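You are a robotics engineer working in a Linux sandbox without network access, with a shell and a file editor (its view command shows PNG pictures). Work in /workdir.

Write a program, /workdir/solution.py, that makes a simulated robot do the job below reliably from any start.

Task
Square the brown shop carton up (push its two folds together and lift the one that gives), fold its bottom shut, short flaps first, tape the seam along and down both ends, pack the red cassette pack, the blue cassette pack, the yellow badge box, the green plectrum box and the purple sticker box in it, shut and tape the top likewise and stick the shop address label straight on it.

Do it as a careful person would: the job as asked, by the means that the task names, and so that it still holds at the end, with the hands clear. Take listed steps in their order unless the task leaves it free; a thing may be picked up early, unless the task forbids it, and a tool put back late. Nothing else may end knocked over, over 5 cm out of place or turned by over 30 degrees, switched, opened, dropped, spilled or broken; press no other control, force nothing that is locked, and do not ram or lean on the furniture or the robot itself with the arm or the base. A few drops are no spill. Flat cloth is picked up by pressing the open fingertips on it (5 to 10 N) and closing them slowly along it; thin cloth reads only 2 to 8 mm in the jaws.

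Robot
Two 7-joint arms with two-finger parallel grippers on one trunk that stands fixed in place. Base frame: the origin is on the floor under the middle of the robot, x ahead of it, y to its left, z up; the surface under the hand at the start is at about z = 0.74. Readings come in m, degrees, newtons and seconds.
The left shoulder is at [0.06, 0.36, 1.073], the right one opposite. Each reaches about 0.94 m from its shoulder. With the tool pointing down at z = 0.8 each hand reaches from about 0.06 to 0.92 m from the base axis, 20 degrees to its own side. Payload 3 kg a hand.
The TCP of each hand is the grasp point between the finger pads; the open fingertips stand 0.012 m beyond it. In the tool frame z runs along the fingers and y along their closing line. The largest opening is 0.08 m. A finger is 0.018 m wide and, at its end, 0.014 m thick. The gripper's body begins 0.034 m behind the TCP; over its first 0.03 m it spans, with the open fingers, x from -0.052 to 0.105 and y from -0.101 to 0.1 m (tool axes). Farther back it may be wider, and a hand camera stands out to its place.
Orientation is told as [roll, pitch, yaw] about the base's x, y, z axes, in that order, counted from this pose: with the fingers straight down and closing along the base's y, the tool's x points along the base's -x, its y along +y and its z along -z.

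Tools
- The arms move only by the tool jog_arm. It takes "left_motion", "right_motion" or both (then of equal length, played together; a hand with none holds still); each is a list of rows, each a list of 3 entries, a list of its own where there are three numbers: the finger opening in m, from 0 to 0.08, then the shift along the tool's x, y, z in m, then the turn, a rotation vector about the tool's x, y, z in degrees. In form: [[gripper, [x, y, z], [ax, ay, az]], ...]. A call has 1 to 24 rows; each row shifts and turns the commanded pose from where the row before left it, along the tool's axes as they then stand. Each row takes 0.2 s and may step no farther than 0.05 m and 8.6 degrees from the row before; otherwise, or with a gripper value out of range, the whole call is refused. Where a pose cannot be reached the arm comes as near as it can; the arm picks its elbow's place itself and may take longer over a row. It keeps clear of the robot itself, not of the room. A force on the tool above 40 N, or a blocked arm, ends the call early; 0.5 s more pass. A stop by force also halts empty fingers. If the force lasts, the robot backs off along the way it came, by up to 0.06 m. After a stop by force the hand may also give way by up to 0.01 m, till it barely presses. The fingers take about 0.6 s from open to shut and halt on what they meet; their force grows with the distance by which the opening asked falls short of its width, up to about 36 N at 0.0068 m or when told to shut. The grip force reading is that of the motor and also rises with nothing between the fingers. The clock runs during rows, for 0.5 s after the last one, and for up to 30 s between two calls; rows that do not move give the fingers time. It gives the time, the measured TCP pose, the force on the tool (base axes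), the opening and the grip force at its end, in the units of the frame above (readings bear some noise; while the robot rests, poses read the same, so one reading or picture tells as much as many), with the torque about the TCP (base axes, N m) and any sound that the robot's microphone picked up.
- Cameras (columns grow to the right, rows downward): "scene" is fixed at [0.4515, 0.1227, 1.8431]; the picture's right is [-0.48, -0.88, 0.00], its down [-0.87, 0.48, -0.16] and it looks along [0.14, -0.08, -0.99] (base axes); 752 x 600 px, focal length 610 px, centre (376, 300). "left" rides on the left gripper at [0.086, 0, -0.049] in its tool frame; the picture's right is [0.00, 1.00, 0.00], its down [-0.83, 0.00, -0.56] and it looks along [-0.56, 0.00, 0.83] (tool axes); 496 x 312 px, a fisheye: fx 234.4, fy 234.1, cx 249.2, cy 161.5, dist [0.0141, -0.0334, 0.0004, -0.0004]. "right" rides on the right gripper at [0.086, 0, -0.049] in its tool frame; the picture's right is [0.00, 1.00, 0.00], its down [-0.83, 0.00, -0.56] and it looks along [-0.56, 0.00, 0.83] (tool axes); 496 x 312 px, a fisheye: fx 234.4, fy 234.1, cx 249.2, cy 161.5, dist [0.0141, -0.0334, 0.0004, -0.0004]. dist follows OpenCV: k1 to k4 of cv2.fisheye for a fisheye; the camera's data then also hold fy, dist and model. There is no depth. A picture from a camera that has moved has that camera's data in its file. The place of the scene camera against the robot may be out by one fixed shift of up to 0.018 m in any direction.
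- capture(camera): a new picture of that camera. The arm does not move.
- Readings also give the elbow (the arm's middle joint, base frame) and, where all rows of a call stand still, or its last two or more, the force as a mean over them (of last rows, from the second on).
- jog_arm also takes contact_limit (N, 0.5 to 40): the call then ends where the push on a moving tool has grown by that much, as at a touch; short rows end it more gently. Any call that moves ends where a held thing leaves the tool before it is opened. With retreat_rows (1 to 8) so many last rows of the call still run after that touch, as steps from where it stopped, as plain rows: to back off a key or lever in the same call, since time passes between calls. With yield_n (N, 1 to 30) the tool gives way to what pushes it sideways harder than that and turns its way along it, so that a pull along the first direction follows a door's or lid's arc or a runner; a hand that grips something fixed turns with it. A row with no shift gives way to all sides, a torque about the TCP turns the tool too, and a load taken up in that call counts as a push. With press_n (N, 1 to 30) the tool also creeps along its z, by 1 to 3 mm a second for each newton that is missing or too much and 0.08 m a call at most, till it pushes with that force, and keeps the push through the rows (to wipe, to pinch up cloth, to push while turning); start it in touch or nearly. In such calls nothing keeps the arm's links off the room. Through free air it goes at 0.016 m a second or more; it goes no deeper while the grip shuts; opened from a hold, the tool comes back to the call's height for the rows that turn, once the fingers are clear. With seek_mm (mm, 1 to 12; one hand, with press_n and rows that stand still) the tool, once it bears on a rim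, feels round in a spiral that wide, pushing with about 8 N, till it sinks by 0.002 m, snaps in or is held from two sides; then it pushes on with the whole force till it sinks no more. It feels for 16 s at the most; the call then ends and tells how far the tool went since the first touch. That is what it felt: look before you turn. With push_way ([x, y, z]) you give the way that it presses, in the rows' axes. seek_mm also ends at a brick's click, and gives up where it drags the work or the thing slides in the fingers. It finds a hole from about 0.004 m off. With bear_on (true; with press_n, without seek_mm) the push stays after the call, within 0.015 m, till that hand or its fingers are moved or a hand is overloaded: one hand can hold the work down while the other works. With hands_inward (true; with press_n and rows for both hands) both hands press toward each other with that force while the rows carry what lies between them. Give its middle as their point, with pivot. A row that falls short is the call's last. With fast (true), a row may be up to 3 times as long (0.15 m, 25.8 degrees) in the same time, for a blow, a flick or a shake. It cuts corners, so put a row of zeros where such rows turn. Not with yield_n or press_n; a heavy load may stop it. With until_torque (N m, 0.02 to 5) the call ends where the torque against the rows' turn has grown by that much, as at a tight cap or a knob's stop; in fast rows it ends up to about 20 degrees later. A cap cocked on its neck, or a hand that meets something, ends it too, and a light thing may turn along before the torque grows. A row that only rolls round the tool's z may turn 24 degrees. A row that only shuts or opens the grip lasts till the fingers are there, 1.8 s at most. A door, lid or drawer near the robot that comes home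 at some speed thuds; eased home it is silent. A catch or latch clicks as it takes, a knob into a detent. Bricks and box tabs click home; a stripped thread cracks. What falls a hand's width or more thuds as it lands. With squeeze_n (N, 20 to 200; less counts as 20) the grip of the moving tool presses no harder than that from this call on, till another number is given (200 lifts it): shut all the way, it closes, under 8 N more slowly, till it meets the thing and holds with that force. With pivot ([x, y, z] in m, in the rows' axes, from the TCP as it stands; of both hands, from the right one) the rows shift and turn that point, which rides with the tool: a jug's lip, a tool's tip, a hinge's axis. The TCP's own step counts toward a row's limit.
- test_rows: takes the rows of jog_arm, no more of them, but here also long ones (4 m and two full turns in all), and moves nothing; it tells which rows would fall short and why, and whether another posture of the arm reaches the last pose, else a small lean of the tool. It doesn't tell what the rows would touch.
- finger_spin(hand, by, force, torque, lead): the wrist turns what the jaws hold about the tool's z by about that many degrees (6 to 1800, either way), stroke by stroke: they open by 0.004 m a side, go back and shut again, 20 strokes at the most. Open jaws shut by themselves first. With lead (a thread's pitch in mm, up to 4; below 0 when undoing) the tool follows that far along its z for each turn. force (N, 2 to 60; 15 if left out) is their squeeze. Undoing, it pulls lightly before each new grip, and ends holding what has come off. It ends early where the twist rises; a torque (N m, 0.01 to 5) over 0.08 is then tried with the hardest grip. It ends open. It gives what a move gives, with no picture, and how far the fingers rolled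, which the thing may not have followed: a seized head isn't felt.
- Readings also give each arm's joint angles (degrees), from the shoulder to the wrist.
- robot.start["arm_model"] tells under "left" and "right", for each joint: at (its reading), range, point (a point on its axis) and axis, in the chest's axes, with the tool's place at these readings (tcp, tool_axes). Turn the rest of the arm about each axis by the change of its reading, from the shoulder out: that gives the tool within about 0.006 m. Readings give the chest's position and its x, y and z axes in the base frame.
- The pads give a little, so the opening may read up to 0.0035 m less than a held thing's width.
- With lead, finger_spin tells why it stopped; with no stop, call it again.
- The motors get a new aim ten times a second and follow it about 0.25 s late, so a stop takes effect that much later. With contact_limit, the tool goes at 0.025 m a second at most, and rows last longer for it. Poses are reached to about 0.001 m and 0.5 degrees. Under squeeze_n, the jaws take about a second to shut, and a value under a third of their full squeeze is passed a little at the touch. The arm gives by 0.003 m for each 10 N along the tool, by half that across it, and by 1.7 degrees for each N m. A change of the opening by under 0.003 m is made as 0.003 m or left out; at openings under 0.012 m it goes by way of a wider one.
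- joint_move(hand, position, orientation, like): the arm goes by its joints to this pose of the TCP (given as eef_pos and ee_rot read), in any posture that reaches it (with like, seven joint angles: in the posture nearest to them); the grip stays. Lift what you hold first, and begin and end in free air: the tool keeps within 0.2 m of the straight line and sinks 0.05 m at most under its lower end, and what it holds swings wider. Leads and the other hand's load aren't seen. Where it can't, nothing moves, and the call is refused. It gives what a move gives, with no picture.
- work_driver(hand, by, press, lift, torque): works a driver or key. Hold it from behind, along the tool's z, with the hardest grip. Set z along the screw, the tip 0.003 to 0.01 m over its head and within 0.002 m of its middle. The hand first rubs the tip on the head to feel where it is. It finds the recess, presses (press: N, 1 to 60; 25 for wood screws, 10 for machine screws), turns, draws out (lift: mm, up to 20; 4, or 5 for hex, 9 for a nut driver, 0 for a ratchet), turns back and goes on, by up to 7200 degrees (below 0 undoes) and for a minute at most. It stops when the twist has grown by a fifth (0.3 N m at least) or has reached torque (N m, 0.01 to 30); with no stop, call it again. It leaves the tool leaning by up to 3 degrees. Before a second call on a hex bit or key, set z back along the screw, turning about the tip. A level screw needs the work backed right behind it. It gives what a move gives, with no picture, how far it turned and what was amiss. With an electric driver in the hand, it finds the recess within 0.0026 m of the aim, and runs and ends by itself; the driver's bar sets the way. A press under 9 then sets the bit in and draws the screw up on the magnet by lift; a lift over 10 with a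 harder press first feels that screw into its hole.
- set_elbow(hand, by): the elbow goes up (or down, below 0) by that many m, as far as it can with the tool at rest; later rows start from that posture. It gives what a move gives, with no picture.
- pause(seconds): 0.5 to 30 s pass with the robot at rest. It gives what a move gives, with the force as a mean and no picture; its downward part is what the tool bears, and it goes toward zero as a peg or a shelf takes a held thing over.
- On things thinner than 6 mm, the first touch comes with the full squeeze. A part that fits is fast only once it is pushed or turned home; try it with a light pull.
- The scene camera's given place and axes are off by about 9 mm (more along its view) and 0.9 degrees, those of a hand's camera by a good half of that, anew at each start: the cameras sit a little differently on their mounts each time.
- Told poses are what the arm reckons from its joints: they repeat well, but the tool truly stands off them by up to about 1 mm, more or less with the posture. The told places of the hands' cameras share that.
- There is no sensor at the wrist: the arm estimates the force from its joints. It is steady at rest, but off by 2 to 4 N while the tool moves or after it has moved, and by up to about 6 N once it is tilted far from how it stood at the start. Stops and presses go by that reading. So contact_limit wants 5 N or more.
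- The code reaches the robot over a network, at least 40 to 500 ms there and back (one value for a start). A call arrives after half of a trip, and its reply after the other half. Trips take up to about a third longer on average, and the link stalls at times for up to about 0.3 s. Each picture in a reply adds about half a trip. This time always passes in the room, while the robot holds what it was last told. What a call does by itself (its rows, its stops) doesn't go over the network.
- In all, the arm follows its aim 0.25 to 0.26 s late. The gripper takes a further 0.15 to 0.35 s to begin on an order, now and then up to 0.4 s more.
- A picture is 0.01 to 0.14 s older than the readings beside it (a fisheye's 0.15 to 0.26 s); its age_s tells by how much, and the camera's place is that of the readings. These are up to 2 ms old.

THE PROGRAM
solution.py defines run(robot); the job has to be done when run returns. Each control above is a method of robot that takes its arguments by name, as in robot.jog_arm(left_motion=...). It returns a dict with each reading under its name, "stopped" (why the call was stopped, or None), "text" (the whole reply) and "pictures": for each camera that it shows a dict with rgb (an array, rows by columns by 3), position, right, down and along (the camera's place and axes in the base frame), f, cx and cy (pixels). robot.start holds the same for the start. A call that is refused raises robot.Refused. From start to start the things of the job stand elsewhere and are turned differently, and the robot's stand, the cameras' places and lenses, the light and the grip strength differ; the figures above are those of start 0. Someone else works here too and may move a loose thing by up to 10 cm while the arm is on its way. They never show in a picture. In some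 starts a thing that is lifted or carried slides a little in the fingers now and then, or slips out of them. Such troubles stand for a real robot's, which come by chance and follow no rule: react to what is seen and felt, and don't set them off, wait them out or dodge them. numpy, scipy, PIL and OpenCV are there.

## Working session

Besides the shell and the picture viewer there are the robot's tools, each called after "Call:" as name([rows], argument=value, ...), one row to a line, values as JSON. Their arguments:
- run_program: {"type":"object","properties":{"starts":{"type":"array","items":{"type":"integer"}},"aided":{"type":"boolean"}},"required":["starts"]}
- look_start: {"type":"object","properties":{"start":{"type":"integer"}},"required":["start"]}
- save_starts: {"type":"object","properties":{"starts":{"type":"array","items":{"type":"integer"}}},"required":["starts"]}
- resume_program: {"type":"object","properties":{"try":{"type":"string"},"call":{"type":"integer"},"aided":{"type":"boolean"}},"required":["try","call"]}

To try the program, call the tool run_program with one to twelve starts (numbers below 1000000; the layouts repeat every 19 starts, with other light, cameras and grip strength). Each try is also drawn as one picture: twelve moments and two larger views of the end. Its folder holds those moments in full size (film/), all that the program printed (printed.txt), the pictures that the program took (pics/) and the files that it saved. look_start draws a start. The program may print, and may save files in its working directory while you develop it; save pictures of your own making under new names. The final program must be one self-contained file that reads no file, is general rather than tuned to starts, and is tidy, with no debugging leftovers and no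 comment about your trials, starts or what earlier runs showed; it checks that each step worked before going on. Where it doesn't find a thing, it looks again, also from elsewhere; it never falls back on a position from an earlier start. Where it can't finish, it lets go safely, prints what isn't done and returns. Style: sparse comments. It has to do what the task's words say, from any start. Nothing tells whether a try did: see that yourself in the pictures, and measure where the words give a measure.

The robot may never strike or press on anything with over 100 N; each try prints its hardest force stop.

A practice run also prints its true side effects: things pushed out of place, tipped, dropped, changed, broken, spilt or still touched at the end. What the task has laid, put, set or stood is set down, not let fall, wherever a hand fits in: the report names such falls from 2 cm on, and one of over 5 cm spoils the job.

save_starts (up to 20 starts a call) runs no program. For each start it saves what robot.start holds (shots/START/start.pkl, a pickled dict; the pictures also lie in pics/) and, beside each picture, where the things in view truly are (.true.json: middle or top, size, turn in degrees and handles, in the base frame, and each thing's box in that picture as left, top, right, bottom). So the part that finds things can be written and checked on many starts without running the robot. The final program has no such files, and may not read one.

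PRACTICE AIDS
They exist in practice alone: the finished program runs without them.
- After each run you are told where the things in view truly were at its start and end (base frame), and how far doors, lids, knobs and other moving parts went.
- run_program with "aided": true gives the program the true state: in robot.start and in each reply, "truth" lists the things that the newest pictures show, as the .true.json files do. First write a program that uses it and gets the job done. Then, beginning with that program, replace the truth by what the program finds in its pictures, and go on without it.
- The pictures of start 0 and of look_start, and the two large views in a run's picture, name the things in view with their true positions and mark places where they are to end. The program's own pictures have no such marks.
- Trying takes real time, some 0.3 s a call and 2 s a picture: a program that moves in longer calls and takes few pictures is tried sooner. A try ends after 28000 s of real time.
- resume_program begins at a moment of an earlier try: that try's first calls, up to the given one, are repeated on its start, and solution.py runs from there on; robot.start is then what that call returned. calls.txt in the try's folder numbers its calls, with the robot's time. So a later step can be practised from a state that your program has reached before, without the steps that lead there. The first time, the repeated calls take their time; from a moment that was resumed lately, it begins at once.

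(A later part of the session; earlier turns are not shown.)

```bash
cd /workdir; ls; wc -l src/*.py; cat src/d_arm.py
```

```text
__pycache__
bot.py
build.py
cfg.py
cmap.py
dbg.py
dbg2.py
dbg3.py
dev.py
dpic.py
dr.sh
dry.py
e1.py
e2.py
e3.py
ed.py
ex.py
fit2.py
fitself.py
gt.py
kin.py
lab.py
last.sh
lay.py
layouts.pkl
layouts2.pkl
lg.sh
lib.py
logs.sh
mklay.py
mont.py
orth.py
pics
pmap.py
runs
selfS.pkl
selfcol.pkl
shots
solution.py
src
start0
states
t1.py
t2.py
t3.py
t4.py
t5.py
t6.py
t7.py
t8.py
t9.py
teval.py
tsee.py
v
x_job.py
x_probe.py
x_survey.py
   167 src/a_geo.py
   155 src/b_things.py
   378 src/c_see.py
   315 src/d_arm.py
   194 src/e_world.py
   154 src/f_poses.py
   216 src/g_items.py
   283 src/h_carton.py
   175 src/i_flaps.py
   184 src/j_gun.py
   171 src/k_tape.py
   170 src/l_label.py
    57 src/m_job.py
  2619 total
from c_see import *
# ---------------------------------------------------------------- moving

# Joint angles that pick a posture: fingers down, fingers inward from the side, and holding the gun up.
POSTURES = {
    "down": {"left": (0, -5, 10, 130, 0, 50, 42), "right": (10, -5, 0, 130, 0, 50, 24)},
    "inward": {"left": (-10, -12, 22, 152, 95, 60, 46), "right": (10, -12, -22, 152, 70, 60, 46)},
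    "gun": {"right": (20, -42, 3, 164, -146, 37, -34)},
}
LEAST_ELBOW_BEND = 41
SWIVELS = sorted(itertools.product((0, 25, -25, 50, -50), (0, 60, -60)), key=norm)
HOME = {"left": (vec(0.38, 0.32, 1.12), DOWN), "right": (vec(0.38, -0.42, 1.12), DOWN)}


class Arm:
    """Kinematics of one arm; angles in degrees."""

    def __init__(self, start, hand):
        self.hand, model = hand, start["arm_model"][hand]
        chest, origin = np.array(start["chest axes"]).T, np.array(start["chest position"])
        self.zero = np.array(model["at"])
        self.low, self.high = np.array(model["range"], float).T
        self.low[3] = LEAST_ELBOW_BEND
        self.points = np.array(model["point"]) @ chest.T + origin
        self.axes = np.array([unit(a) for a in model["axis"]]) @ chest.T
        self.tcp, self.tool = chest @ model["tcp"] + origin, chest @ np.array(model["tool_axes"]).T

    def forward(self, q):
        """TCP, tool axes, joint places and joint axes."""
        M, shift, points, axes = np.eye(3), np.zeros(3), np.zeros((7, 3)), np.zeros((7, 3))
        for i, step in enumerate(spun(self.axes * (q - self.zero)[:, None])):
            points[i], axes[i] = M @ self.points[i] + shift, M @ self.axes[i]
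            M = M @ step
            shift = points[i] - M @ self.points[i]
        return M @ self.tcp + shift, M @ self.tool, points, axes

    def toward(self, q, p, R):
        """The shortest joint step toward a pose, how far off it is, and the steps that leave the tool still."""
        tcp, axes, points, joints = self.forward(q)
        error = np.r_[p - tcp, 0.3 * np.radians(rotvec(R @ axes.T))]
        J = np.vstack([np.cross(joints, tcp - points).T, 0.3 * joints.T])
        inverse = J.T @ np.linalg.inv(J @ J.T + 1e-4 * np.eye(6))
        return np.degrees(inverse @ error), norm(error), np.eye(7) - inverse @ J

    def solve(self, p, R, like, change=0):
        """Joint angles for a pose, near `like` and off the limits; None if it is out of reach."""
        q = np.array(POSTURES[like][self.hand] if isinstance(like, str) else like, float) + change
        if isinstance(like, str) and like == "down":
            q[6] = wrap(q[6] - SIDE[self.hand] * bearing(-R[:, 0]) + 45) - 45
        middle, half = (self.high + self.low) / 2, (self.high - self.low) / 2
        for i in range(36):
            step, error, idle = self.toward(q, p, R)
            if error < 5e-4 and i > 16:
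                return q
            if i < 16:
                step -= idle @ (1000 * ((q - middle) / half) ** 7 / half)
            q = np.clip(q + step * min(1, 23 / (np.abs(step).max() + 1e-9)), self.low, self.high)
        return None

    def follow(self, poses, q, swing=np.inf):
        """The joint angles that straight moves through the poses lead to, as far as they are in reach
        and no joint has to swing by more than that in one small step."""
        path = [q]
        for p, R, *_ in poses:
            p0, R0 = self.forward(q)[:2]
            twist = rotvec(R0.T @ R)
            count = int(max(norm(p - p0) / 0.015, norm(twist) / 5)) + 1
            for t in np.r_[np.arange(1, count + 1) / count, 1]:
                step, error, _ = self.toward(q, p0 + (p - p0) * t, R0 @ spun(twist * t))
                if np.abs(step).max() > swing:
                    return path
                q = q + step * min(1, 23 / (np.abs(step).max() + 1e-9))
            if error > 0.01:
                break
            path.append(q)
        return path

    def posture(self, poses, like, obstacles, beside=NOTHING):
        """The posture for the first pose from which the others are reached best, and how well, up to 1."""
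        def ease(q):
            links = self.links(q)
            return min(1, self.slack(q) / 12, gap(links, obstacles) / 0.04, 2 ** (gap(links, beside) / 0.06 - 1.2))

        best = None, -np.inf
        for elbow, wrist in SWIVELS:
            q = self.solve(*poses[0][:2], like, vec(elbow, 0, -elbow, 0, wrist, 0, -wrist))
            if q is None and not elbow and not wrist:
                break
            path = self.follow(poses[1:], q, 13) if q is not None else []
            worst = min(map(ease, path)) if len(path) == len(poses) else -np.inf
            if worst > best[1] + 0.03:
                best = q, worst
            if best[1] > 0.95:
                break
        return best

    def slack(self, q):
        return min(np.min(q - self.low), np.min(self.high - q))

    def links(self, q):
        p, R, points, axes = self.forward(q)
        elbow, wrist, plate = points[3], points[5], points[5] + 0.088 * axes[5]
        back = axes[4] * np.sign(axes[4] @ (elbow - wrist))
        return np.concatenate([
            limb(points[1], points[2], 0.055, axes[3]),
            limb(elbow - 0.11 * axes[3], elbow + 0.11 * axes[3], 0.055, back),
            limb(wrist + 0.38 * back, wrist - 0.045 * back, 0.048, axes[5]),
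            limb(plate + 0.2 * back, plate - 0.04 * back, 0.04, axes[5]),
            limb(p - 0.2 * R[:, 2], p - 0.3 * R[:, 2], 0.045, axes[5]),
        ])

    def shape(self, q, opening, load=NOTHING):
        pose = self.forward(q)[:2]
        return np.concatenate([hand_shape(*pose, opening), self.links(q), placed(load, *pose)])


class Rig:
    """The robot, with what it was last told and what it last read."""

    def __init__(self, robot):
        self.robot = robot
        self.reading = robot.start
        self.arms = {h: Arm(robot.start, h) for h in HANDS}
        self.lenses = {h: Lens(robot.start["pictures"][h]) for h in HANDS}
        self.told = {h: self.pose(h) for h in HANDS}
        self.opening = {h: 0.08 for h in HANDS}
        self.load = {h: NOTHING for h in HANDS}
        self.sounds = []
        self.wall = 0.55

    def pose(self, hand):
        return np.array(self.reading[hand + "_eef_pos"]), tool(*self.reading[hand + "_ee_rot"])

    def force(self, hand):
        return np.array(self.reading[hand + "_force"])

    def width(self, hand):
        return self.reading[hand + "_width"]

    def joints(self, hand):
        return np.array(self.reading[hand + "_joint angles"], float)

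    def shape(self, hand):
        pose, links = self.pose(hand), self.arms[hand].links(self.joints(hand))
        return np.concatenate([hand_shape(*pose, self.width(hand)), links, placed(self.load[hand], *pose)])

    def sweep(self, hand, poses):
        """The room that an arm will take at these poses."""
        arm = self.arms[hand]
        return np.concatenate([arm.shape(q, self.width(hand), self.load[hand]) for q in arm.follow(poses, self.joints(hand))])

    def call(self, control, **arguments):
        try:
            reply = getattr(self.robot, control)(**arguments)
        except self.robot.Refused as refusal:
            raise Refusal(f"{control} was refused: {refusal}") from refusal
        if "left_eef_pos" in reply:
            self.reading = {k: reply[k] for k in reply if k.startswith(HANDS)}
        self.sounds += [line for line in reply["text"].splitlines() if "heard" in line]
        return reply

    def heard(self, sound):
        return any(sound in line for line in self.sounds)

    def pause(self, seconds):
        self.call("pause", seconds=seconds)

    def picture(self, hand):
        """A picture and the shape of what of the robot may stand in it."""
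        picture = self.call("capture", camera=hand)["pictures"][hand]
        own = hand_shape(*self.pose(hand), self.width(hand))[[0, 4, 5, 6, 7]]
        own = np.concatenate([own, placed(grown(self.load[hand], 0.004), *self.pose(hand))])
        return dict(picture), self.lenses[hand], grown(np.concatenate([own, self.shape(OTHER[hand])]), 0.003)

    def go(self, step=0.04, deg=8, dwell=0, left=None, right=None, swivel=False, **options):
        """Straight moves through waypoints (position, axes[, opening]), in rows of the given size.

        With a contact_limit it tells whether the tool touched something; any other stop is a setback,
        but for a flap that slides between open jaws, or a thing that is meant to swivel in them.
        """
        ways = {h: [w] if isinstance(w, tuple) else w for h, w in zip(HANDS, (left, right)) if w is not None}
        paths = {h: [(*self.told[h], self.opening[h])] for h in ways}
        for waypoints in zip(*ways.values()):
            legs = [(path, *path[-1], w) for path, w in zip(paths.values(), waypoints)]
            count = max(max(norm(w[0] - p) / step, norm(rotvec(R.T @ w[1])) / deg) for _, p, R, _, w in legs)
            count = max(1, int(np.ceil(count - 0.02)))
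            for path, p, R, opening, w in legs:
                twist, opening = rotvec(R.T @ w[1]), w[2] if len(w) > 2 else opening
                path += [(p + (w[0] - p) * t, R @ spun(twist * t), opening) for t in np.arange(1, count + 1) / count]
        paths = {h: path + path[-1:] * dwell for h, path in paths.items()}
        if "left" in paths:
            self.mind_wall(paths["left"])
        done, total = 0, len(next(iter(paths.values()))) - 1
        while done < total:
            count = int(np.ceil((total - done) / np.ceil((total - done) / 24)))
            stopped = self.play({h: path[done + 1:done + 1 + count] for h, path in paths.items()}, options)
            short = [h for h in paths if self.astray(h)]
            for h in paths if stopped else short:
                self.told[h] = self.pose(h)
            if stopped and "left the" in stopped and all(self.opening[h] or swivel and self.width(h) > 0.01 for h in paths):
                count = int((re.findall(r"row (\d+)", stopped) or [count])[0])
            elif stopped and "contact_limit" in options and "left the" not in stopped:
                return True
            elif stopped or short:
                raise Setback(stopped or f"the {short[0]} hand fell short")
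            done += count
        return False

    def play(self, rows, options):
        motions = {}
        for h, poses in rows.items():
            motions[h + "_motion"] = [[float(opening), (R0.T @ (p - p0)).tolist(), rotvec(R0.T @ R).tolist()]
                                      for (p0, R0, *_), (p, R, opening) in zip([self.told[h], *poses], poses)]
            self.told[h], self.opening[h] = poses[-1][:2], poses[-1][2]
        return self.call("jog_arm", **motions, **options)["stopped"]

    def mind_wall(self, poses):
        arm = self.arms["left"]
        reaches = [corners(arm.links(q))[:, 1].max() for q in arm.follow(poses[::2], self.joints("left"))]
        if max(reaches) > max(self.wall - 0.005, reaches[0] + 0.005):
            raise Setback("the left arm would touch the wall")

    def astray(self, hand):
        (p, R), (aim_p, aim_R) = self.pose(hand), self.told[hand]
        return norm(p - aim_p) > 0.006 + 0.0007 * norm(self.force(hand)) or norm(rotvec(R.T @ aim_R)) > 8

    def move(self, hand, waypoints, **options):
        return self.go(**{hand: waypoints}, **options)

    def both(self, poses, **options):
        """Moves both hands through a list of {hand: waypoint}."""
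        return self.go(**{h: [pose[h] for pose in poses] for h in HANDS}, **options)

    def shift(self, hand, by, **options):
        p, R = self.told[hand]
        return self.move(hand, (p + by, R), **options)

    def fingers(self, hand, opening, **options):
        self.move(hand, (*self.told[hand], opening), dwell=5, **options)

    def route(self, hand, goal, obstacles):
        """A way in joint space that keeps off the obstacles, as short legs."""
        arm, start = self.arms[hand], self.joints(hand)
        obstacles = np.concatenate([obstacles, self.shape(OTHER[hand])])

        def raised(q, by):
            p, R = arm.forward(q)[:2]
            return arm.solve(p + by * Z, R, q)

        def room(q):
            return gap(arm.shape(q, self.opening[hand], self.load[hand]), obstacles)

        def lowest(q):
            pose = arm.forward(q)[:2]
            return corners(np.concatenate([hand_shape(*pose, 0), placed(self.load[hand], *pose)]))[:, 2].min()

        def level(by):
            """Stops near the straight line at which the load hangs no higher than it does at the ends."""
            ends = np.array([at_height(arm.forward(q)[0], lowest(q) + by) for q in (start, goal)])
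            for t in np.linspace(0, 1, int(np.abs(goal - start).max() / 35) + 2)[1:-1]:
                q = start + (goal - start) * t
                p, R = arm.forward(q)[:2]
                yield arm.solve((1 - t, t) @ ends + (p[2] - lowest(q)) * Z - 4 * t * (1 - t) * by * SIDE[hand] * Y, R, q)

        def detours():
            yield from (list(level(by)) if len(self.load[hand]) else [] for by in (0, 0.04, 0.08))
            home = arm.solve(*HOME[hand], "down")
            for by, via in itertools.product((0, 0.08, 0.16), ([], [home])):
                yield [raised(start, by), *via, raised(goal, by)] if by else via
            ends = raised(start, 0.08), raised(goal, 0.08)
            for change in np.random.default_rng(0).normal(0, 30, (60, 7)):
                yield [ends[0], np.clip((start + goal) / 2 + change, arm.low + 10, arm.high - 10), ends[1]]

        wanted = min(0.04, room(start) - 0.005, room(goal) - 0.005)
        best, best_room = None, -np.inf
        for index, via in enumerate(detours()):
            stops = [q for q in (start, *via, goal) if q is not None]
            way = [a + (b - a) * t for a, b in zip(stops, stops[1:])
                   for t in np.linspace(0, 1, 4 * int(np.abs(b - a).max() / 50 + 1) + 1)[1:]]
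            rooms = list(itertools.takewhile(lambda least: least > best_room, map(room, way)))
            if len(rooms) == len(way):
                best, best_room = way[3::4], min(rooms)
            if best_room > min(wanted, 0.04 if 2 < index < 8 else 0.018):
                break
        if best_room < min(0, wanted):
            raise Setback(f"no free way for the {hand} arm")
        return best

    def travel(self, hand, pose, like, obstacles, then=(), beside=NOTHING):
        """Goes by the joints to a pose in free air, in a posture near `like` that suits the poses to follow."""
        arm = self.arms[hand]
        for margin in (0, 0.03, 0.06):
            other = grown(self.shape(OTHER[hand]), margin) if margin else NOTHING
            goal, ease = arm.posture([pose, *then], like, obstacles, np.concatenate([beside, other]))
            if ease < 0:
                raise Setback(f"out of the {hand} arm's reach")
            if len(pose) > 2 and pose[2] != self.opening[hand]:
                self.fingers(hand, pose[2])
            if np.abs(goal - self.joints(hand)).max() < 2:
                return self.move(hand, pose[:2])
            try:
                return self.swing(hand, self.route(hand, goal, np.concatenate([obstacles, other])), pose)
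            except Refusal as refusal:
                reason = refusal
        raise reason

    def swing(self, hand, way, pose):
        arm = self.arms[hand]
        for q in way:
            p, R = pose[:2] if q is way[-1] else arm.forward(q)[:2]
            angles = Rotation.from_matrix(R @ DOWN).as_euler("xyz", degrees=True)
            reply = self.call("joint_move", hand=hand, position=p.tolist(), orientation=angles.tolist(), like=q.tolist())
            self.told[hand] = self.pose(hand) if reply["stopped"] else (p, R)
            if reply["stopped"]:
                raise Setback(reply["stopped"])
```

```bash
cd /workdir; cat src/e_world.py; cat src/a_geo.py
```

```text
from d_arm import *
# ---------------------------------------------------------------- finding the things

# Where the hands look over the table from: x, y, pitch.
LOOKOUTS = {
    "left": [(0.47, 0.2, 20), (0.6, 0.24, 5), (0.58, 0.36, 20), (0.62, 0.04, 15), (0.4, 0.3, 25)],
    "right": [(0.47, -0.28, 20), (0.6, -0.24, 5), (0.58, -0.5, 20), (0.62, -0.12, 15), (0.4, -0.45, 25)],
}
GRID = np.dstack([*np.meshgrid(np.arange(0.15, 1.0, 0.01), np.arange(-0.75, 0.65, 0.01)), np.full((140, 85), TABLE)])


class World:
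    """What the robot knows of the table, and the looks that keep it up to date."""

    def __init__(self, robot):
        self.rig = Rig(robot)
        self.edge = 0.2
        self.carton = self.gun = self.label = self.carried = None
        self.items = {}
        self.bare = np.zeros(GRID.shape[:2], bool)

    def view(self, hand):
        return View(*self.rig.picture(hand), self.edge)

    def take(self, hand, name, load):
        self.carried, self.rig.load[hand] = name, load

    def leave(self, hand):
        self.take(hand, None, NOTHING)

    def fixtures(self):
        shapes = [block((self.edge, 1.2), (-1, 1), (0, TABLE)), block((-1, 1.5), (self.rig.wall, 1), (0, 2))]
        if self.label:
            shapes.append(replace(self.label, shape=np.concatenate([FEEDER, LABEL])).boxes())
        return np.concatenate(shapes)

    def obstacles(self, *without):
        things = {"carton": self.carton, "gun": self.gun, **self.items}
        standing = [t.body if name == "gun" else t.boxes()
                    for name, t in things.items() if t and name not in (*without, self.carried)]
        return np.concatenate([self.fixtures(), *standing])

    def travel(self, hand, pose, like, **options):
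        self.rig.travel(hand, pose, like, self.obstacles(), **options)

    def bring_both(self, poses, like):
        """Takes the hands to the first of some pairs of poses, in postures that suit the rest."""
        rig, ways = self.rig, {h: [pose[h] for pose in poses] for h in HANDS}
        room = {h: gap(hand_shape(*ways[h][0]), rig.shape(OTHER[h])) for h in HANDS}
        first = max(HANDS, key=room.get)
        second = OTHER[first]
        if room[first] < 0.02:
            self.home(second)
        beside = np.concatenate([hand_shape(*pose[:2], 0) for pose in ways[second]])
        self.travel(first, ways[first][0], like, then=ways[first][1:], beside=beside)
        self.travel(second, ways[second][0], like, then=ways[second][1:], beside=rig.sweep(first, ways[first][1:]))

    def home(self, *hands):
        for hand in hands:
            if norm(self.rig.told[hand][0] - HOME[hand][0]) > 0.01:
                self.travel(hand, HOME[hand], "down")

    def find_flat_carton(self, views):
        sheet, match = find([block((-0.19, 0.19), (-0.129, 0.129), (0, 0.009))], "card", views, range(-170, 0, 20))
        if match > 0.7:
            return flat_carton(*sheet.pose[:2], wrap(sheet.pose[2] + 90, 180) - 90)

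    def find_gun(self, views):
        def has_roll(gun):
            ring = gun.foot + np.array([0.047 * heading(a) for a in range(0, 360, 10)])[None] + 0.053 * Z
            return max(v.sample(v.mask("card"), v.project(ring)).mean() for v in views) > 0.5

        gun, match = find([GUN_RED], "gun", views, range(-180, 180, 5), has_roll)
        return Gun(gun.shape, gun.pose) if match > 0.5 else None

    def find_fallen_gun(self, views):
        """The gun on its edge or upside down: placed by its handle, told by the colours around that."""
        def likeness(gun):
            shares = []
            for colour, marks in gun_marks().items():
                points, outs = gun.part(marks).transpose(1, 0, 2)
                right, seen = 0, 0
                for view in views:
                    sight, pixels = view.origin - points, view.project(points)[None]
                    facing = (sight * outs).sum(1) > 0.3 * np.linalg.norm(sight, axis=1)
                    right += view.sample(view.mask(colour), pixels)[0] @ facing
                    seen += view.sample(view.clear, pixels)[0] @ facing
                shares.append(right / seen if seen > 3 else 0.5)
            return np.mean(shares)

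        guns = []
        for fall, first in itertools.product(GUN_FALLS, (0, 120, 240)):
            handle, match = find([fallen(GUN_HANDLE, fall)], "gun", views, range(first, first + 120, 10))
            guns += [Gun(handle.shape, handle.pose, fall)] if match > 0.4 else []
        gun = max(guns, key=likeness, default=None)
        return gun if gun and likeness(gun) > 0.51 else None

    def find_item(self, colour, views):
        a, b, c = ITEMS[colour][1]
        gun = self.gun.boxes() if self.gun and colour == "red" else []
        shapes = [brick(size) for size in ((a, b, c), (a, c, b), (max(b, c), min(b, c), a))]
        item, match = find(shapes, colour, views, range(0, 180, 22), lambda t: gap(t.boxes(), gun) > 0)
        return item if match > 0.5 else None

    def find_label(self, views):
        def dark_share(label):
            rim = [(x, y, 0.075) for x in np.linspace(-0.02, 0.075, 8) for y in (-0.05, 0.05)]
            rim += [(0.072, y, 0.075) for y in np.linspace(-0.05, 0.05, 16)]
            points = (label.foot + np.array(rim) @ turn(Z, label.pose[2]).T)[None]
            dark, seen = np.sum([[v.sample(m, v.project(points)).sum() for m in (v.mask("black"), v.clear)] for v in views], 0)
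            return dark / max(seen, 16)

        def fed(label):
            return max(label, replace(label, pose=label.pose + (0, 0, 180)), key=dark_share)

        label, match = find([LABEL], "white", views, range(-90, 90, 22), lambda t: dark_share(fed(t)) > 0.35)
        return fed(label) if match > 0.4 else None

    def fit_carton(self, views, guesses, slack):
        """The best of some guesses at the carton, fitted to the views; `slack` is for corners and flaps."""
        def fit(guess, reach):
            cover = Cover(views, guess.boxes(), "card", reach)
            pose, _ = cover.climb(guess.boxes, guess.pose, np.r_[reach, reach, 300 * reach, slack[0], np.zeros(8)])
            sigma = np.r_[0.01, 0.01, 4, slack]
            pose = cover.scan(guess.boxes, pose, 4 + np.flatnonzero(slack[1:] > 20), range(-90, 91, 15))
            pose, _ = cover.climb(guess.boxes, pose, np.where(np.arange(12) < 3, sigma, sigma * (sigma > 4)), rounds=3)
            pose, _ = snap(guess.boxes, pose, np.where(sigma > 20, pose, np.r_[pose[:3], guess.pose[3:]]), sigma, views, "card")
            return cover.match(guess.boxes(pose)), replace(guess, pose=pose)

        for reach in (0.03, 0.12):
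            match, carton = max((fit(guess, reach) for guess in guesses), key=lambda result: result[0])
            if match > 0.85:
                break
        if match < 0.7:
            raise Setback("the carton does not look as it should")
        self.carton = carton
        return match

    def lookout(self, hand, index):
        x, y, pitch = LOOKOUTS[hand][index]
        return vec(x, y, 1.1), tool(0, pitch, 0), 0.08

    def search(self, finder, hands=HANDS):
        """Looks from one lookout after another until the finder finds its thing."""
        for index, hand in itertools.product(range(len(LOOKOUTS["left"])), hands):
            self.home(OTHER[hand])
            self.travel(hand, self.lookout(hand, index), "down")
            thing = finder([self.view(hand)])
            if thing:
                return thing
        raise Setback("a thing is nowhere in view")

    def over_flat_carton(self):
        """Pictures from above both folds, with the hands turned camera outward."""
        middle = at_height(self.carton.centre, 1.05)
        middle[1] = np.clip(middle[1], -0.3, 0.1)
        self.rig.go(dwell=1, **{h: (middle - 0.15 * SIDE[h] * Y, tool(0, 0, 90 * SIDE[h]), 0.06) for h in HANDS})
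        return [self.rig.picture(h) for h in HANDS]

    def survey(self):
        """Finds everything, and how the hand cameras really sit on their mounts."""
        rig, pictures = self.rig, []
        for index in (0, 1):
            rig.go(dwell=1, **{h: self.lookout(h, index) for h in HANDS})
            pictures += [rig.picture(h) for h in HANDS]
        self.edge = table_edge([View(*p, 0.4) for p in pictures[:2]])
        views = [View(*p, self.edge) for p in pictures]
        rig.wall = wall_line(views[0])
        self.carton = self.find_flat_carton(views) or self.search(self.find_flat_carton)
        pictures += self.over_flat_carton()
        self.calibrate(pictures)
        views = [View(*p, self.edge) for p in pictures]
        self.gun = self.find_gun(views) or self.search(self.find_gun, HANDS[::-1])
        self.label = self.find_label(views) or self.search(self.find_label)
        for colour in ITEMS:
            self.items[colour] = self.find_item(colour, views) or self.search(lambda v: self.find_item(colour, v))
        self.note_bare(views)

    def calibrate(self, pictures):
        """Fits the mounts to the flat carton, which may have been moved since the earlier pictures."""
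        views = [View(*p, self.edge) for p in pictures]
        self.carton = self.find_flat_carton(views[-2:]) or self.carton
        shape = self.carton.boxes()
        agreeing = [v for v in views if Cover([v], shape, "card", 0.03).match(shape) > 0.8]
        if len(agreeing) < 4:
            raise Setback("the views of the carton do not agree")
        calibrate([(self.carton, "card", agreeing)], list(self.rig.lenses.values()))

    def note_bare(self, views):
        for view in views:
            plain = view.mask("table") & ~view.mask("white") & ~view.mask("black")
            plain = cv2.erode(plain.astype(np.uint8), np.ones((3, 3)))
            self.bare |= view.sample(plain, view.project(GRID)) > 0.9
        self.bare &= (GRID[..., 0] > self.edge) & (GRID[..., 1] < self.rig.wall - 0.12)
"""Squares, shuts, tapes, packs and labels the shop carton with two arms and their hand cameras."""
import itertools
import re
from dataclasses import dataclass, field, replace

import cv2
import numpy as np
from scipy.spatial.transform import Rotation

X, Y, Z = np.eye(3)
HANDS = ("left", "right")
SIDE = {"left": -1, "right": 1}
OTHER = {"left": "right", "right": "left"}
TABLE = 0.74
DOWN = np.diag([-1.0, 1.0, -1.0])


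class Setback(Exception):
    """A step did not go as planned."""


class Refusal(Setback):
    """The robot would not make a move."""


# ---------------------------------------------------------------- geometry


def vec(*values):
    return np.array(values, float)


def norm(v):
    return float(np.linalg.norm(v))


def unit(v):
    return np.asarray(v, float) / norm(v)


def cos(deg):
    return np.cos(np.radians(deg))


def sin(deg):
    return np.sin(np.radians(deg))


def wrap(deg, period=360):
    return (deg + period / 2) % period - period / 2


def heading(deg):
    return vec(cos(deg), sin(deg), 0)


def bearing(v):
    return float(np.degrees(np.arctan2(v[1], v[0])))


def cross(a, b):
    return vec(a[1] * b[2] - a[2] * b[1], a[2] * b[0] - a[0] * b[2], a[0] * b[1] - a[1] * b[0])


def turn(axis, deg):
    x, y, z = unit(axis)
    k = np.array([[0, -z, y], [z, 0, -x], [-y, x, 0]])
    return np.eye(3) + sin(deg) * k + (1 - cos(deg)) * k @ k


def rotvec(R):
    return Rotation.from_matrix(R).as_rotvec(degrees=True)


def spun(v):
    return Rotation.from_rotvec(v, degrees=True).as_matrix()


def tool(roll, pitch, yaw):
    return Rotation.from_euler("xyz", [roll, pitch, yaw], degrees=True).as_matrix() @ DOWN


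def aim(fingers, camera):
    """Tool axes with z along `fingers` and the hand camera on the side of `camera`."""
    z = unit(fingers)
    y = unit(cross(z, camera))
    return np.column_stack([cross(y, z), y, z])


def at_height(p, z):
    return vec(p[0], p[1], z)


# Every shape is an array of boxes; a box is its centre and its three half axes.
CORNERS = np.array([(1, *s) for s in itertools.product((-1, 1), repeat=3)], float)
NOTHING = np.zeros((0, 4, 3))


def block(xs, ys, zs):
    spans = np.array([xs, ys, zs], float)
    return np.vstack([spans.mean(1), np.diag(np.abs(spans[:, 1] - spans[:, 0]) / 2)])[None]


def disc(x, y, radius, zs, n=8):
    long, wide = radius * cos(90 / n) ** 0.33, radius * sin(90 / n)
    bar = block((-long, long), (-wide, wide), zs)
    return np.concatenate([placed(bar, vec(x, y, 0), turn(Z, 180 * i / n)) for i in range(n)])


def placed(boxes, p, R):
    out = boxes @ R.T
    out[:, 0] += p
    return out


def corners(boxes):
    return (CORNERS @ boxes).reshape(-1, 3)


def grown(boxes, by):
    out = boxes.copy()
    out[:, 1:] *= 1 + by / np.linalg.norm(boxes[:, 1:], axis=2, keepdims=True)
    return out


def struck(origin, rays, boxes):
    """Which rays meet any of the boxes."""
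    inverse = (boxes[:, 1:] / (boxes[:, 1:] ** 2).sum(2, keepdims=True)).astype(np.float32)
    start = inverse @ (origin - boxes[:, 0]).astype(np.float32)[..., None]
    slow = 1 / (inverse @ rays.T.astype(np.float32) + 1e-9)
    middle, half = -start * slow, np.abs(slow)
    enter, leave = (middle - half).max(1), (middle + half).min(1)
    return ((enter < leave) & (leave > 0)).any(0)


def gap(a, b):
    """The room between two shapes, by separating axes; below 0 where they overlap."""
    if not len(a) or not len(b):
        return np.inf
    a, b = np.repeat(a, len(b), 0), np.tile(b, (len(a), 1, 1))
    mixed = np.cross(a[:, 1:, None], b[:, None, 1:]).reshape(-1, 9, 3)
    axes = np.concatenate([a[:, 1:], b[:, 1:], mixed], 1)
    axes = axes + 1e-12
    axes /= np.linalg.norm(axes, axis=2, keepdims=True)
    apart = np.abs(axes @ (a[:, 0] - b[:, 0])[..., None])[..., 0]
    spans = np.concatenate([a[:, 1:], b[:, 1:]], 1).transpose(0, 2, 1)
    return float((apart - np.abs(axes @ spans).sum(2)).max(1).min())


def hand_shape(p, R, opening):
    w = opening / 2
    parts = [
        block((-0.02, 0.02), (-0.103, 0.103), (-0.11, -0.034)),
        block((-0.052, -0.02), (-0.016, 0.016), (-0.08, -0.045)),
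        block((0.02, 0.105), (-0.017, 0.017), (-0.09, -0.053)),
        block((-0.044, 0.044), (-0.044, 0.044), (-0.22, -0.11)),
    ]
    for s in (-1, 1):
        parts.append(block((-0.009, 0.009), (s * w, s * (w + 0.0145)), (-0.008, 0.012)))
        parts.append(block((-0.011, 0.011), (s * w, s * (w + 0.026)), (-0.034, -0.008)))
    return placed(np.concatenate(parts), p, R)


def limb(a, b, radius, across):
    axes = aim(b - a, across)
    half = norm(b - a) / 2
    return placed(block((-radius, radius), (-radius, radius), (-half, half)), (a + b) / 2, axes)
```

```bash
cd /workdir; cat src/j_gun.py src/k_tape.py
```

```text
from i_flaps import *
# ---------------------------------------------------------------- handling the tape gun

# The hand leans toward the handle's end, so that its camera backs the handle.
GUN_HOLD = DOWN @ turn(Y, -18)
HANDLE_WIDTH = 0.022


def handle_pose(gun, up=0.0):
    axes = turn(Z, gun.pose[2])
    return gun.foot + axes @ GUN_GRIP + up * Z, axes @ GUN_HOLD


def hanging_pose(gun, side, angle, pitch=0.0):
    """The hand at the handle's end, raised by `angle` about the gun's nose."""
    ahead = heading(gun.pose[2])
    end = gun.part(vec(-0.172, -0.026, 0.026 if gun.fall else 0.029)[None, None])[0, 0]
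    return end + 0.29 * ((1 - cos(angle)) * ahead + sin(angle) * Z), turn(cross(ahead, Z), pitch) @ aim(-Z, side * ahead)


class GunHandler(Packer):
    """Takes the tape gun up and lays it back, and rights it if it has fallen."""

    def __init__(self, robot):
        super().__init__(robot)
        self.gun_grasp = self.gun_home = self.gun_rest = None

    def check_gun(self):
        if abs(self.rig.width("right") - HANDLE_WIDTH) > 0.005:
            raise Setback("the tape gun is not in the fingers")

    def take_gun(self, lift=0.05):
        rig = self.rig
        for _ in range(5):
            if self.gun.fall:
                self.locate_gun()
            gun = self.gun
            above = handle_pose(gun, 0.17)[0] - 0.03 * heading(gun.pose[2]), turn(Z, gun.pose[2]) @ DOWN, 0.08
            self.travel("right", above, "down", then=[handle_pose(gun)])
            rig.pause(0.5)
            seen = self.find_gun([self.view("right")])
            if not seen:
                self.locate_gun()
                continue
            self.gun = seen
            if norm(wrap(seen.pose - gun.pose) / (0.015, 0.015, 10)) < 1:
                break
        else:
            raise Setback("the tape gun is not where it was seen")
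        rig.move("right", (*handle_pose(self.gun, 0.05), 0.045), step=0.02, dwell=2)
        if rig.move("right", handle_pose(self.gun), step=0.01, contact_limit=12):
            raise Setback("the fingers met something above the tape gun's handle")
        rig.move("right", (*handle_pose(self.gun), 0.0), dwell=9, squeeze_n=FULL_GRIP)
        self.gun_grasp = -GUN_HOLD.T @ GUN_GRIP, GUN_HOLD.T
        self.take("right", "gun", placed(GUN_BODY, *self.gun_grasp))
        self.check_gun()
        self.gun_home, self.gun_rest = self.gun_home or self.gun, self.gun_rest or self.gun
        rig.shift("right", 0.015 * Z, step=0.005, dwell=2)
        self.check_gun()
        rig.move("right", handle_pose(self.gun, lift), step=0.012)
        self.check_gun()

    def return_gun(self):
        self.travel("right", handle_pose(self.gun_rest, 0.05), "down", then=[handle_pose(self.gun_rest)])
        self.lay_gun()

    def move_gun_aside(self):
        """Sets the gun down farther to the right for the time being, if it lies where the hands will work."""
        def aside(by):
            return replace(self.gun, pose=self.gun.pose - (0, by, 0))

        if gap(self.gun.body, self.keep_free) < 0.01:
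            self.take_gun(0.02)
            others = self.obstacles()[2:]
            self.gun_rest = max(map(aside, np.arange(0.04, 0.25, 0.02)),
                                key=lambda gun: min(gap(gun.body, self.keep_free), gap(gun.body, others), 0.04))
            self.rig.move("right", handle_pose(self.gun_rest, 0.02), step=0.015)
            self.lay_gun()

    def lay_gun(self):
        rig, self.gun = self.rig, self.gun_rest
        self.check_gun()
        rig.move("right", handle_pose(self.gun, 0.02), step=0.01)
        rig.move("right", handle_pose(self.gun, -0.003), step=0.005, contact_limit=10)
        self.release_gun()

    def release_gun(self):
        self.rig.fingers("right", 0.045)
        self.gun_grasp = None
        self.leave("right")
        self.rig.move("right", backed(self.rig.told["right"], 0.03), step=0.01)
        self.rig.shift("right", 0.09 * Z, step=0.02)

    def put_gun_away(self):
        """After a setback: returns the gun, or looks for it if it has left the fingers."""
        try:
            self.check_gun()
        except Setback:
            self.gun_grasp = None
            self.leave("right")
            self.rig.fingers("right", 0.06)
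            self.gun = self.search(self.find_any_gun, HANDS[::-1])
            return
        self.home("left")
        self.return_gun()

    def stow_gun(self):
        """Brings the gun back to its place if it has come to lie elsewhere."""
        if self.gun.fall or norm(wrap(self.gun.pose - self.gun_rest.pose) / (0.02, 0.02, 12)) > 1:
            self.take_gun()
            self.return_gun()

    def find_any_gun(self, views):
        return self.find_gun(views) or self.find_fallen_gun(views)

    def locate_gun(self):
        """Finds the gun, and rights it until it lies on its plate."""
        for _ in range(4):
            self.gun = self.search(self.find_any_gun, HANDS[::-1])
            if self.gun.fall:
                self.inspect_gun()
            if not self.gun.fall:
                return
            if self.gun.fall[0] == 180:
                self.turn_gun_over()
            else:
                self.tip_gun()
        raise Setback("the tape gun does not come to lie on its plate")

    def within_reach(self, point):
        """The nearest place over which the right hand can stand high up."""
        out = at_height(point - self.rig.arms["right"].points[1], 0)
        return point - unit(out) * max(0, norm(out) - 0.62)

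    def inspect_gun(self):
        """Looks at the gun from both sides."""
        views, R = [], turn(Z, wrap(self.gun.pose[2], 180))
        for side in (-1, 1):
            place = self.within_reach(at_height(self.gun.body[1, 0], 1.07) + R @ vec(-0.1, 0.12 * side, 0))
            self.travel("right", (place, R @ DOWN, 0.08), "down")
            self.rig.pause(0.5)
            views.append(self.view("right"))
        self.gun = next(filter(None, map(self.find_any_gun, (views, views[:1], views[1:]))), self.gun)

    def tip_gun(self):
        """Pushes the top of the upright roll toward the plate's side."""
        ahead = heading(self.gun.pose[2])
        way = np.sign(self.gun.fall[0]) * cross(Z, ahead)
        top = self.gun.body[1, 0] + 0.045 * Z - 0.012 * ahead
        poses = [(top + out * way + up * Z, aim(-Z, -ahead), 0.0) for out, up in ((-0.06, 0.12), (-0.06, 0), (0.03, 0), (0.03, 0.14))]
        self.travel("right", poses[0], "down", then=poses[1:])
        if self.rig.move("right", poses[1], step=0.01, contact_limit=10):
            raise Setback("the fingers met something beside the tape gun")
        self.rig.move("right", poses[2], step=0.005, contact_limit=15)
        self.rig.move("right", poses[3], step=0.02)

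    def turn_gun_over(self):
        """Lets the gun swing down between the fingers from its handle's end, and lays it on its other side."""
        rig, gun, home = self.rig, self.gun, self.gun_rest or self.gun

        def ways(side, yaw):
            flat = Gun(GUN_RED, np.r_[(self.within_reach(home.foot) - 0.1 * heading(yaw))[:2], yaw])
            grip, top = hanging_pose(gun, side, 0), lifted(hanging_pose(flat, -side, 80), 0.03)
            laying = [hanging_pose(flat, -side, angle, 0.4 * angle) for angle in range(80, -1, -8)]
            return [lifted(grip, 0.1), grip, lifted(grip, 0.08), (top[0], grip[1])], [top, *laying, lifted(laying[-1], 0.12)]

        def ease(option):
            return min(rig.arms["right"].posture(way, "down", self.obstacles())[1] for way in option)

        (above, grip, *rising), (top, *laying, _) = max(itertools.starmap(ways, itertools.product((1, -1), (0, 25, 50))), key=ease)
        self.travel("right", (*above, 0.045), "down", then=[grip, *rising])
        if rig.move("right", grip, step=0.01, contact_limit=12):
            raise Setback("the fingers met something above the tape gun's handle")
        rig.fingers("right", 0.0, squeeze_n=SOFT_GRIP)
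        try:
            self.check_gun()
            rig.move("right", rising, step=0.01, dwell=3, swivel=True)
            self.check_gun()
            self.take("right", "gun", block((-0.06, 0.06), (-0.08, 0.08), (0, 0.29)))
            self.travel("right", top, "down", then=[*laying, lifted(laying[-1], 0.12)])
            rig.move("right", lifted(laying[0], 0.03), deg=3, dwell=3, swivel=True)
            rig.move("right", laying, step=0.01, dwell=2, swivel=True)
        finally:
            self.release_gun()
from j_gun import *
# ---------------------------------------------------------------- taping

# The roller's way: along and above the carton's middle, and the gun's lean. It lies a little inside
# the carton, by as much as arm and grip give under the roller's load.
UP_THE_RIGHT_END = ((0.114, 0.005, 8), (0.114, 0.045, 8), (0.1124, 0.0496, 8), (0.1105, 0.0542, 8),
                    (0.1086, 0.0578, 8), (0.107, 0.06, 8), (0.093, 0.059, 8))
ALONG_THE_SEAM = ((0.041, 0.059, 8), (-0.03, 0.0575, 35), (-0.113, 0.057, 40))
OFF_THE_SEAM = ((-0.113, 0.069, 40), (-0.115, 0.069, 60))
ROUND_THE_CORNER = ((-0.129, 0.063, 64), (-0.135, 0.051, 68), (-0.135, 0.041, 70))
DOWN_THE_LEFT_END = ((-0.1213, 0.041, 70), (-0.1213, 0.031, 70), (-0.1213, 0.018, 70), (-0.1213, 0.004, 70))
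CUTTING = tuple((-0.121, 0.0, lean) for lean in (55, 48, 42, 38, 34, 31, 28))
GUN_AWAY = ((-0.16, 0.01, 50), (-0.16, 0.12, 45), (0.14, 0.13, 12))


def tape_contrast(view, point, across):
    """How much more orange the carton is at a point than to both sides of it."""
    def orange(offsets):
        pixels = view.project(point + np.outer(offsets, across)[None])
        red, green = (view.sample(cv2.blur(view.rgb[..., i], (3, 3)), pixels).mean() for i in (0, 1))
        return 1 - green / (red + 1e-6)

    return orange((-0.012, 0, 0.012)) - orange((-0.05, -0.04, 0.04, 0.05))


class Taper(GunHandler):
    """Runs the tape gun over the seam while the left hand holds the carton."""

    def gun_at(self, point):
        return gun_pose(self.carton, self.gun_grasp, *point)

    def guide(self, points, **options):
        self.rig.move("right", [self.gun_at(point) for point in points], **options)

    def correct_grasp(self, longer=0.0, higher=0.0):
        """Notes that the roller stands elsewhere against the hand than it was thought to."""
        p, R = self.gun_grasp
        self.gun_grasp = p + R @ vec(longer, higher, 0), R

    def pinch_seam(self):
        """The left hand draws both long flaps together at the left end and bears down on them."""
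        rig, carton = self.rig, self.carton
        start = min(*carton.flaps[2:], 60)

        def at(angle):
            return seam_pose(carton, angle, -0.075, 0.62, radius=np.interp(angle, [36, 50], [0.074, 0.066]))

        beside = hand_shape(*self.gun_at(ALONG_THE_SEAM[0]))
        self.travel("left", (*lifted(at(start), 0.08)[:2], 0.08), "down", then=[at(92)], beside=beside)
        rig.move("left", at(start), step=0.012)
        rig.move("left", [*map(at, np.linspace(start + 5, 92, 9)), lifted(at(92), -0.004)], step=0.006, dwell=2)
        carton.flaps[:] = 90

    def bear_on(self, pose, way, rest, least, most):
        """Shifts the gun until it pushes against `way` with a force in that range; gives the shift."""
        shift = 0.0
        for _ in range(9):
            force = (self.rig.force("right") - rest) @ way
            if least <= force <= most:
                return shift
            shift += np.clip((force - (least + most) / 2) / 2500, -0.002, 0.003)
            self.rig.move("right", (pose[0] + shift * way, *pose[1:]), step=0.003, dwell=1)
        raise Setback("the roller does not find the carton")

    def meet_left_end(self, rest):
        """Sets the roller against the left wall below its edge, and notes where it finds the wall."""
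        rig, u = self.rig, self.carton.u
        for _ in range(3):
            self.guide([ROUND_THE_CORNER[-1], DOWN_THE_LEFT_END[0]], step=0.004, dwell=1)
            further = self.bear_on(self.gun_at(DOWN_THE_LEFT_END[0]), -u, rest, 4.5, 8.5)
            if (rig.force("right") - rest)[2] < 3.5:
                self.carton = self.carton.shifted(-further * u)
                return
            rig.shift("right", -0.02 * u, step=0.005)
            self.correct_grasp(higher=0.008)
        raise Setback("the roller does not get past the carton's edge")

    def run_tape(self):
        """Lays one strip up the right wall, along the seam and down the left wall, and cuts it."""
        rig, centre, u, v = self.rig, self.carton.centre, self.carton.u, self.carton.v
        self.guide([(0.14, 0.007, 8)], step=0.012, dwell=2)
        self.check_gun()
        rest = rig.force("right")
        rig.sounds.clear()
        self.guide(UP_THE_RIGHT_END[:1], step=0.006, dwell=2)
        self.guide(UP_THE_RIGHT_END[1:], step=0.003, dwell=1)
        self.correct_grasp(longer=self.bear_on(self.gun_at(UP_THE_RIGHT_END[-1]), Z, rest, 5.5, 10))
        self.guide(ALONG_THE_SEAM[:1], step=0.006, dwell=2)
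        if not rig.heard("rip"):
            raise Setback("no tape comes off the roll")

        p, R = rig.told["left"]
        upright = aim(-Z, -u)
        aside = centre - 0.36 * u + 0.36 * Z + 0.1 * v, upright, 0.07
        hold = centre + 0.06 * u + 0.055 * Z, upright
        above = hold[0] + 0.29 * Z + 0.07 * v, aim(0.2 * u - Z, -u)
        rig.move("left", [(p + 0.03 * Z, R), (p + 0.08 * Z - 0.08 * u, R)], step=0.02)
        beside = rig.sweep("right", [self.gun_at(way[-1]) for way in (ALONG_THE_SEAM, ROUND_THE_CORNER, DOWN_THE_LEFT_END, CUTTING)])
        self.travel("left", aside, "down", then=[above, hold], beside=beside)
        self.guide(ALONG_THE_SEAM[1:], step=0.007, dwell=2)
        self.guide(OFF_THE_SEAM, step=0.006, deg=4)
        rig.move("left", [above, lifted(hold, 0.016)])
        rig.move("left", hold, step=0.004, dwell=2)

        self.guide(ROUND_THE_CORNER, step=0.005)
        self.meet_left_end(rest)
        for point in DOWN_THE_LEFT_END[1:]:
            self.guide([point], step=0.004, dwell=1)
        rig.sounds.clear()
        for point in CUTTING:
            self.guide([point], step=0.005, deg=3, dwell=2)
            if rig.heard("snap") or norm(rig.force("right") - rest) > 25:
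                break
        self.guide(GUN_AWAY[:1], step=0.01)
        rig.move("left", [lifted(hold, 0.03), above, aside])
        self.guide(GUN_AWAY[1:])

    def gun_way(self, carton):
        """How well the right arm guides the gun over a carton, and the poses from the best start on."""
        grasp = -GUN_HOLD.T @ GUN_GRIP, GUN_HOLD.T
        points = [*UP_THE_RIGHT_END[::5], *ALONG_THE_SEAM, ROUND_THE_CORNER[-1], DOWN_THE_LEFT_END[-1], CUTTING[3], *GUN_AWAY]
        ways = [[gun_pose(carton, grasp, *point) for point in [(along, 0.02, 8), *points]] for along in (0.19, 0.15)]
        eases = [min(0.5, self.rig.arms["right"].posture(way, "gun", self.fixtures())[1]) for way in ways]
        return max(eases), ways[np.argmax(eases)]

    def bring_within_reach(self):
        """Slides the carton to the left or away if the right arm is too cramped for the gun where it stands."""
        if self.gun_way(self.carton)[0] > 0.1:
            return
        others = self.obstacles("carton")[2:]

        def worth(place):
            hands = [hand_shape(*flip_pose(self.carton, h, place, 0, 1, 0.035)) for h in HANDS]
            moved = self.carton.moved(*place)
            return min(self.gun_way(moved)[0], 50 * gap(np.concatenate([*hands, moved.boxes()]), others))

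        goal = max((np.r_[self.place[:2] + by, -90] for by in ((0, 0), (0, 0.03), (0.02, 0.02), (0, 0.06))), key=worth)
        self.see_carton(posture="inward")
        self.flip(0, goal)

    def tape(self):
        self.bring_within_reach()
        self.take_gun()
        ready, *then = self.gun_way(self.carton)[1]
        self.travel("right", ready, "gun", then=then)
        self.check_gun()
        self.see_carton(["left"])
        self.pinch_seam()
        self.run_tape()
        self.home("left")
        self.rig.move("right", [lifted(ready, 0.08), ready], step=0.025)
        self.return_gun()

    def taped(self, views):
        """Whether the views from both ends show tape along the seam and down the end walls."""
        carton = self.carton
        spots = [(WALL, LID - 0.01), (WALL, LID - 0.03), *((along, LID) for along in np.arange(0, 0.11, 0.02))]
        return all(tape_contrast(view, carton.centre + SIDE[hand] * along * carton.u + height * Z, carton.v) > 0.07
                   for hand, view in zip(HANDS, views) for along, height in spots)

    def seal(self):
        if min(self.carton.flaps[2:]) < 75 or not self.taped(self.see_flaps(90)):
            self.shut()
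            if self.carton.roll == UPRIGHT:
                self.gun_rest = self.gun_home
            self.tape()
            if not self.taped(self.see_flaps(90)):
                raise Setback("the strip of tape is not whole")
        self.carton.flaps[:] = 90
        self.carton.sealed = True
        self.stow_gun()
```

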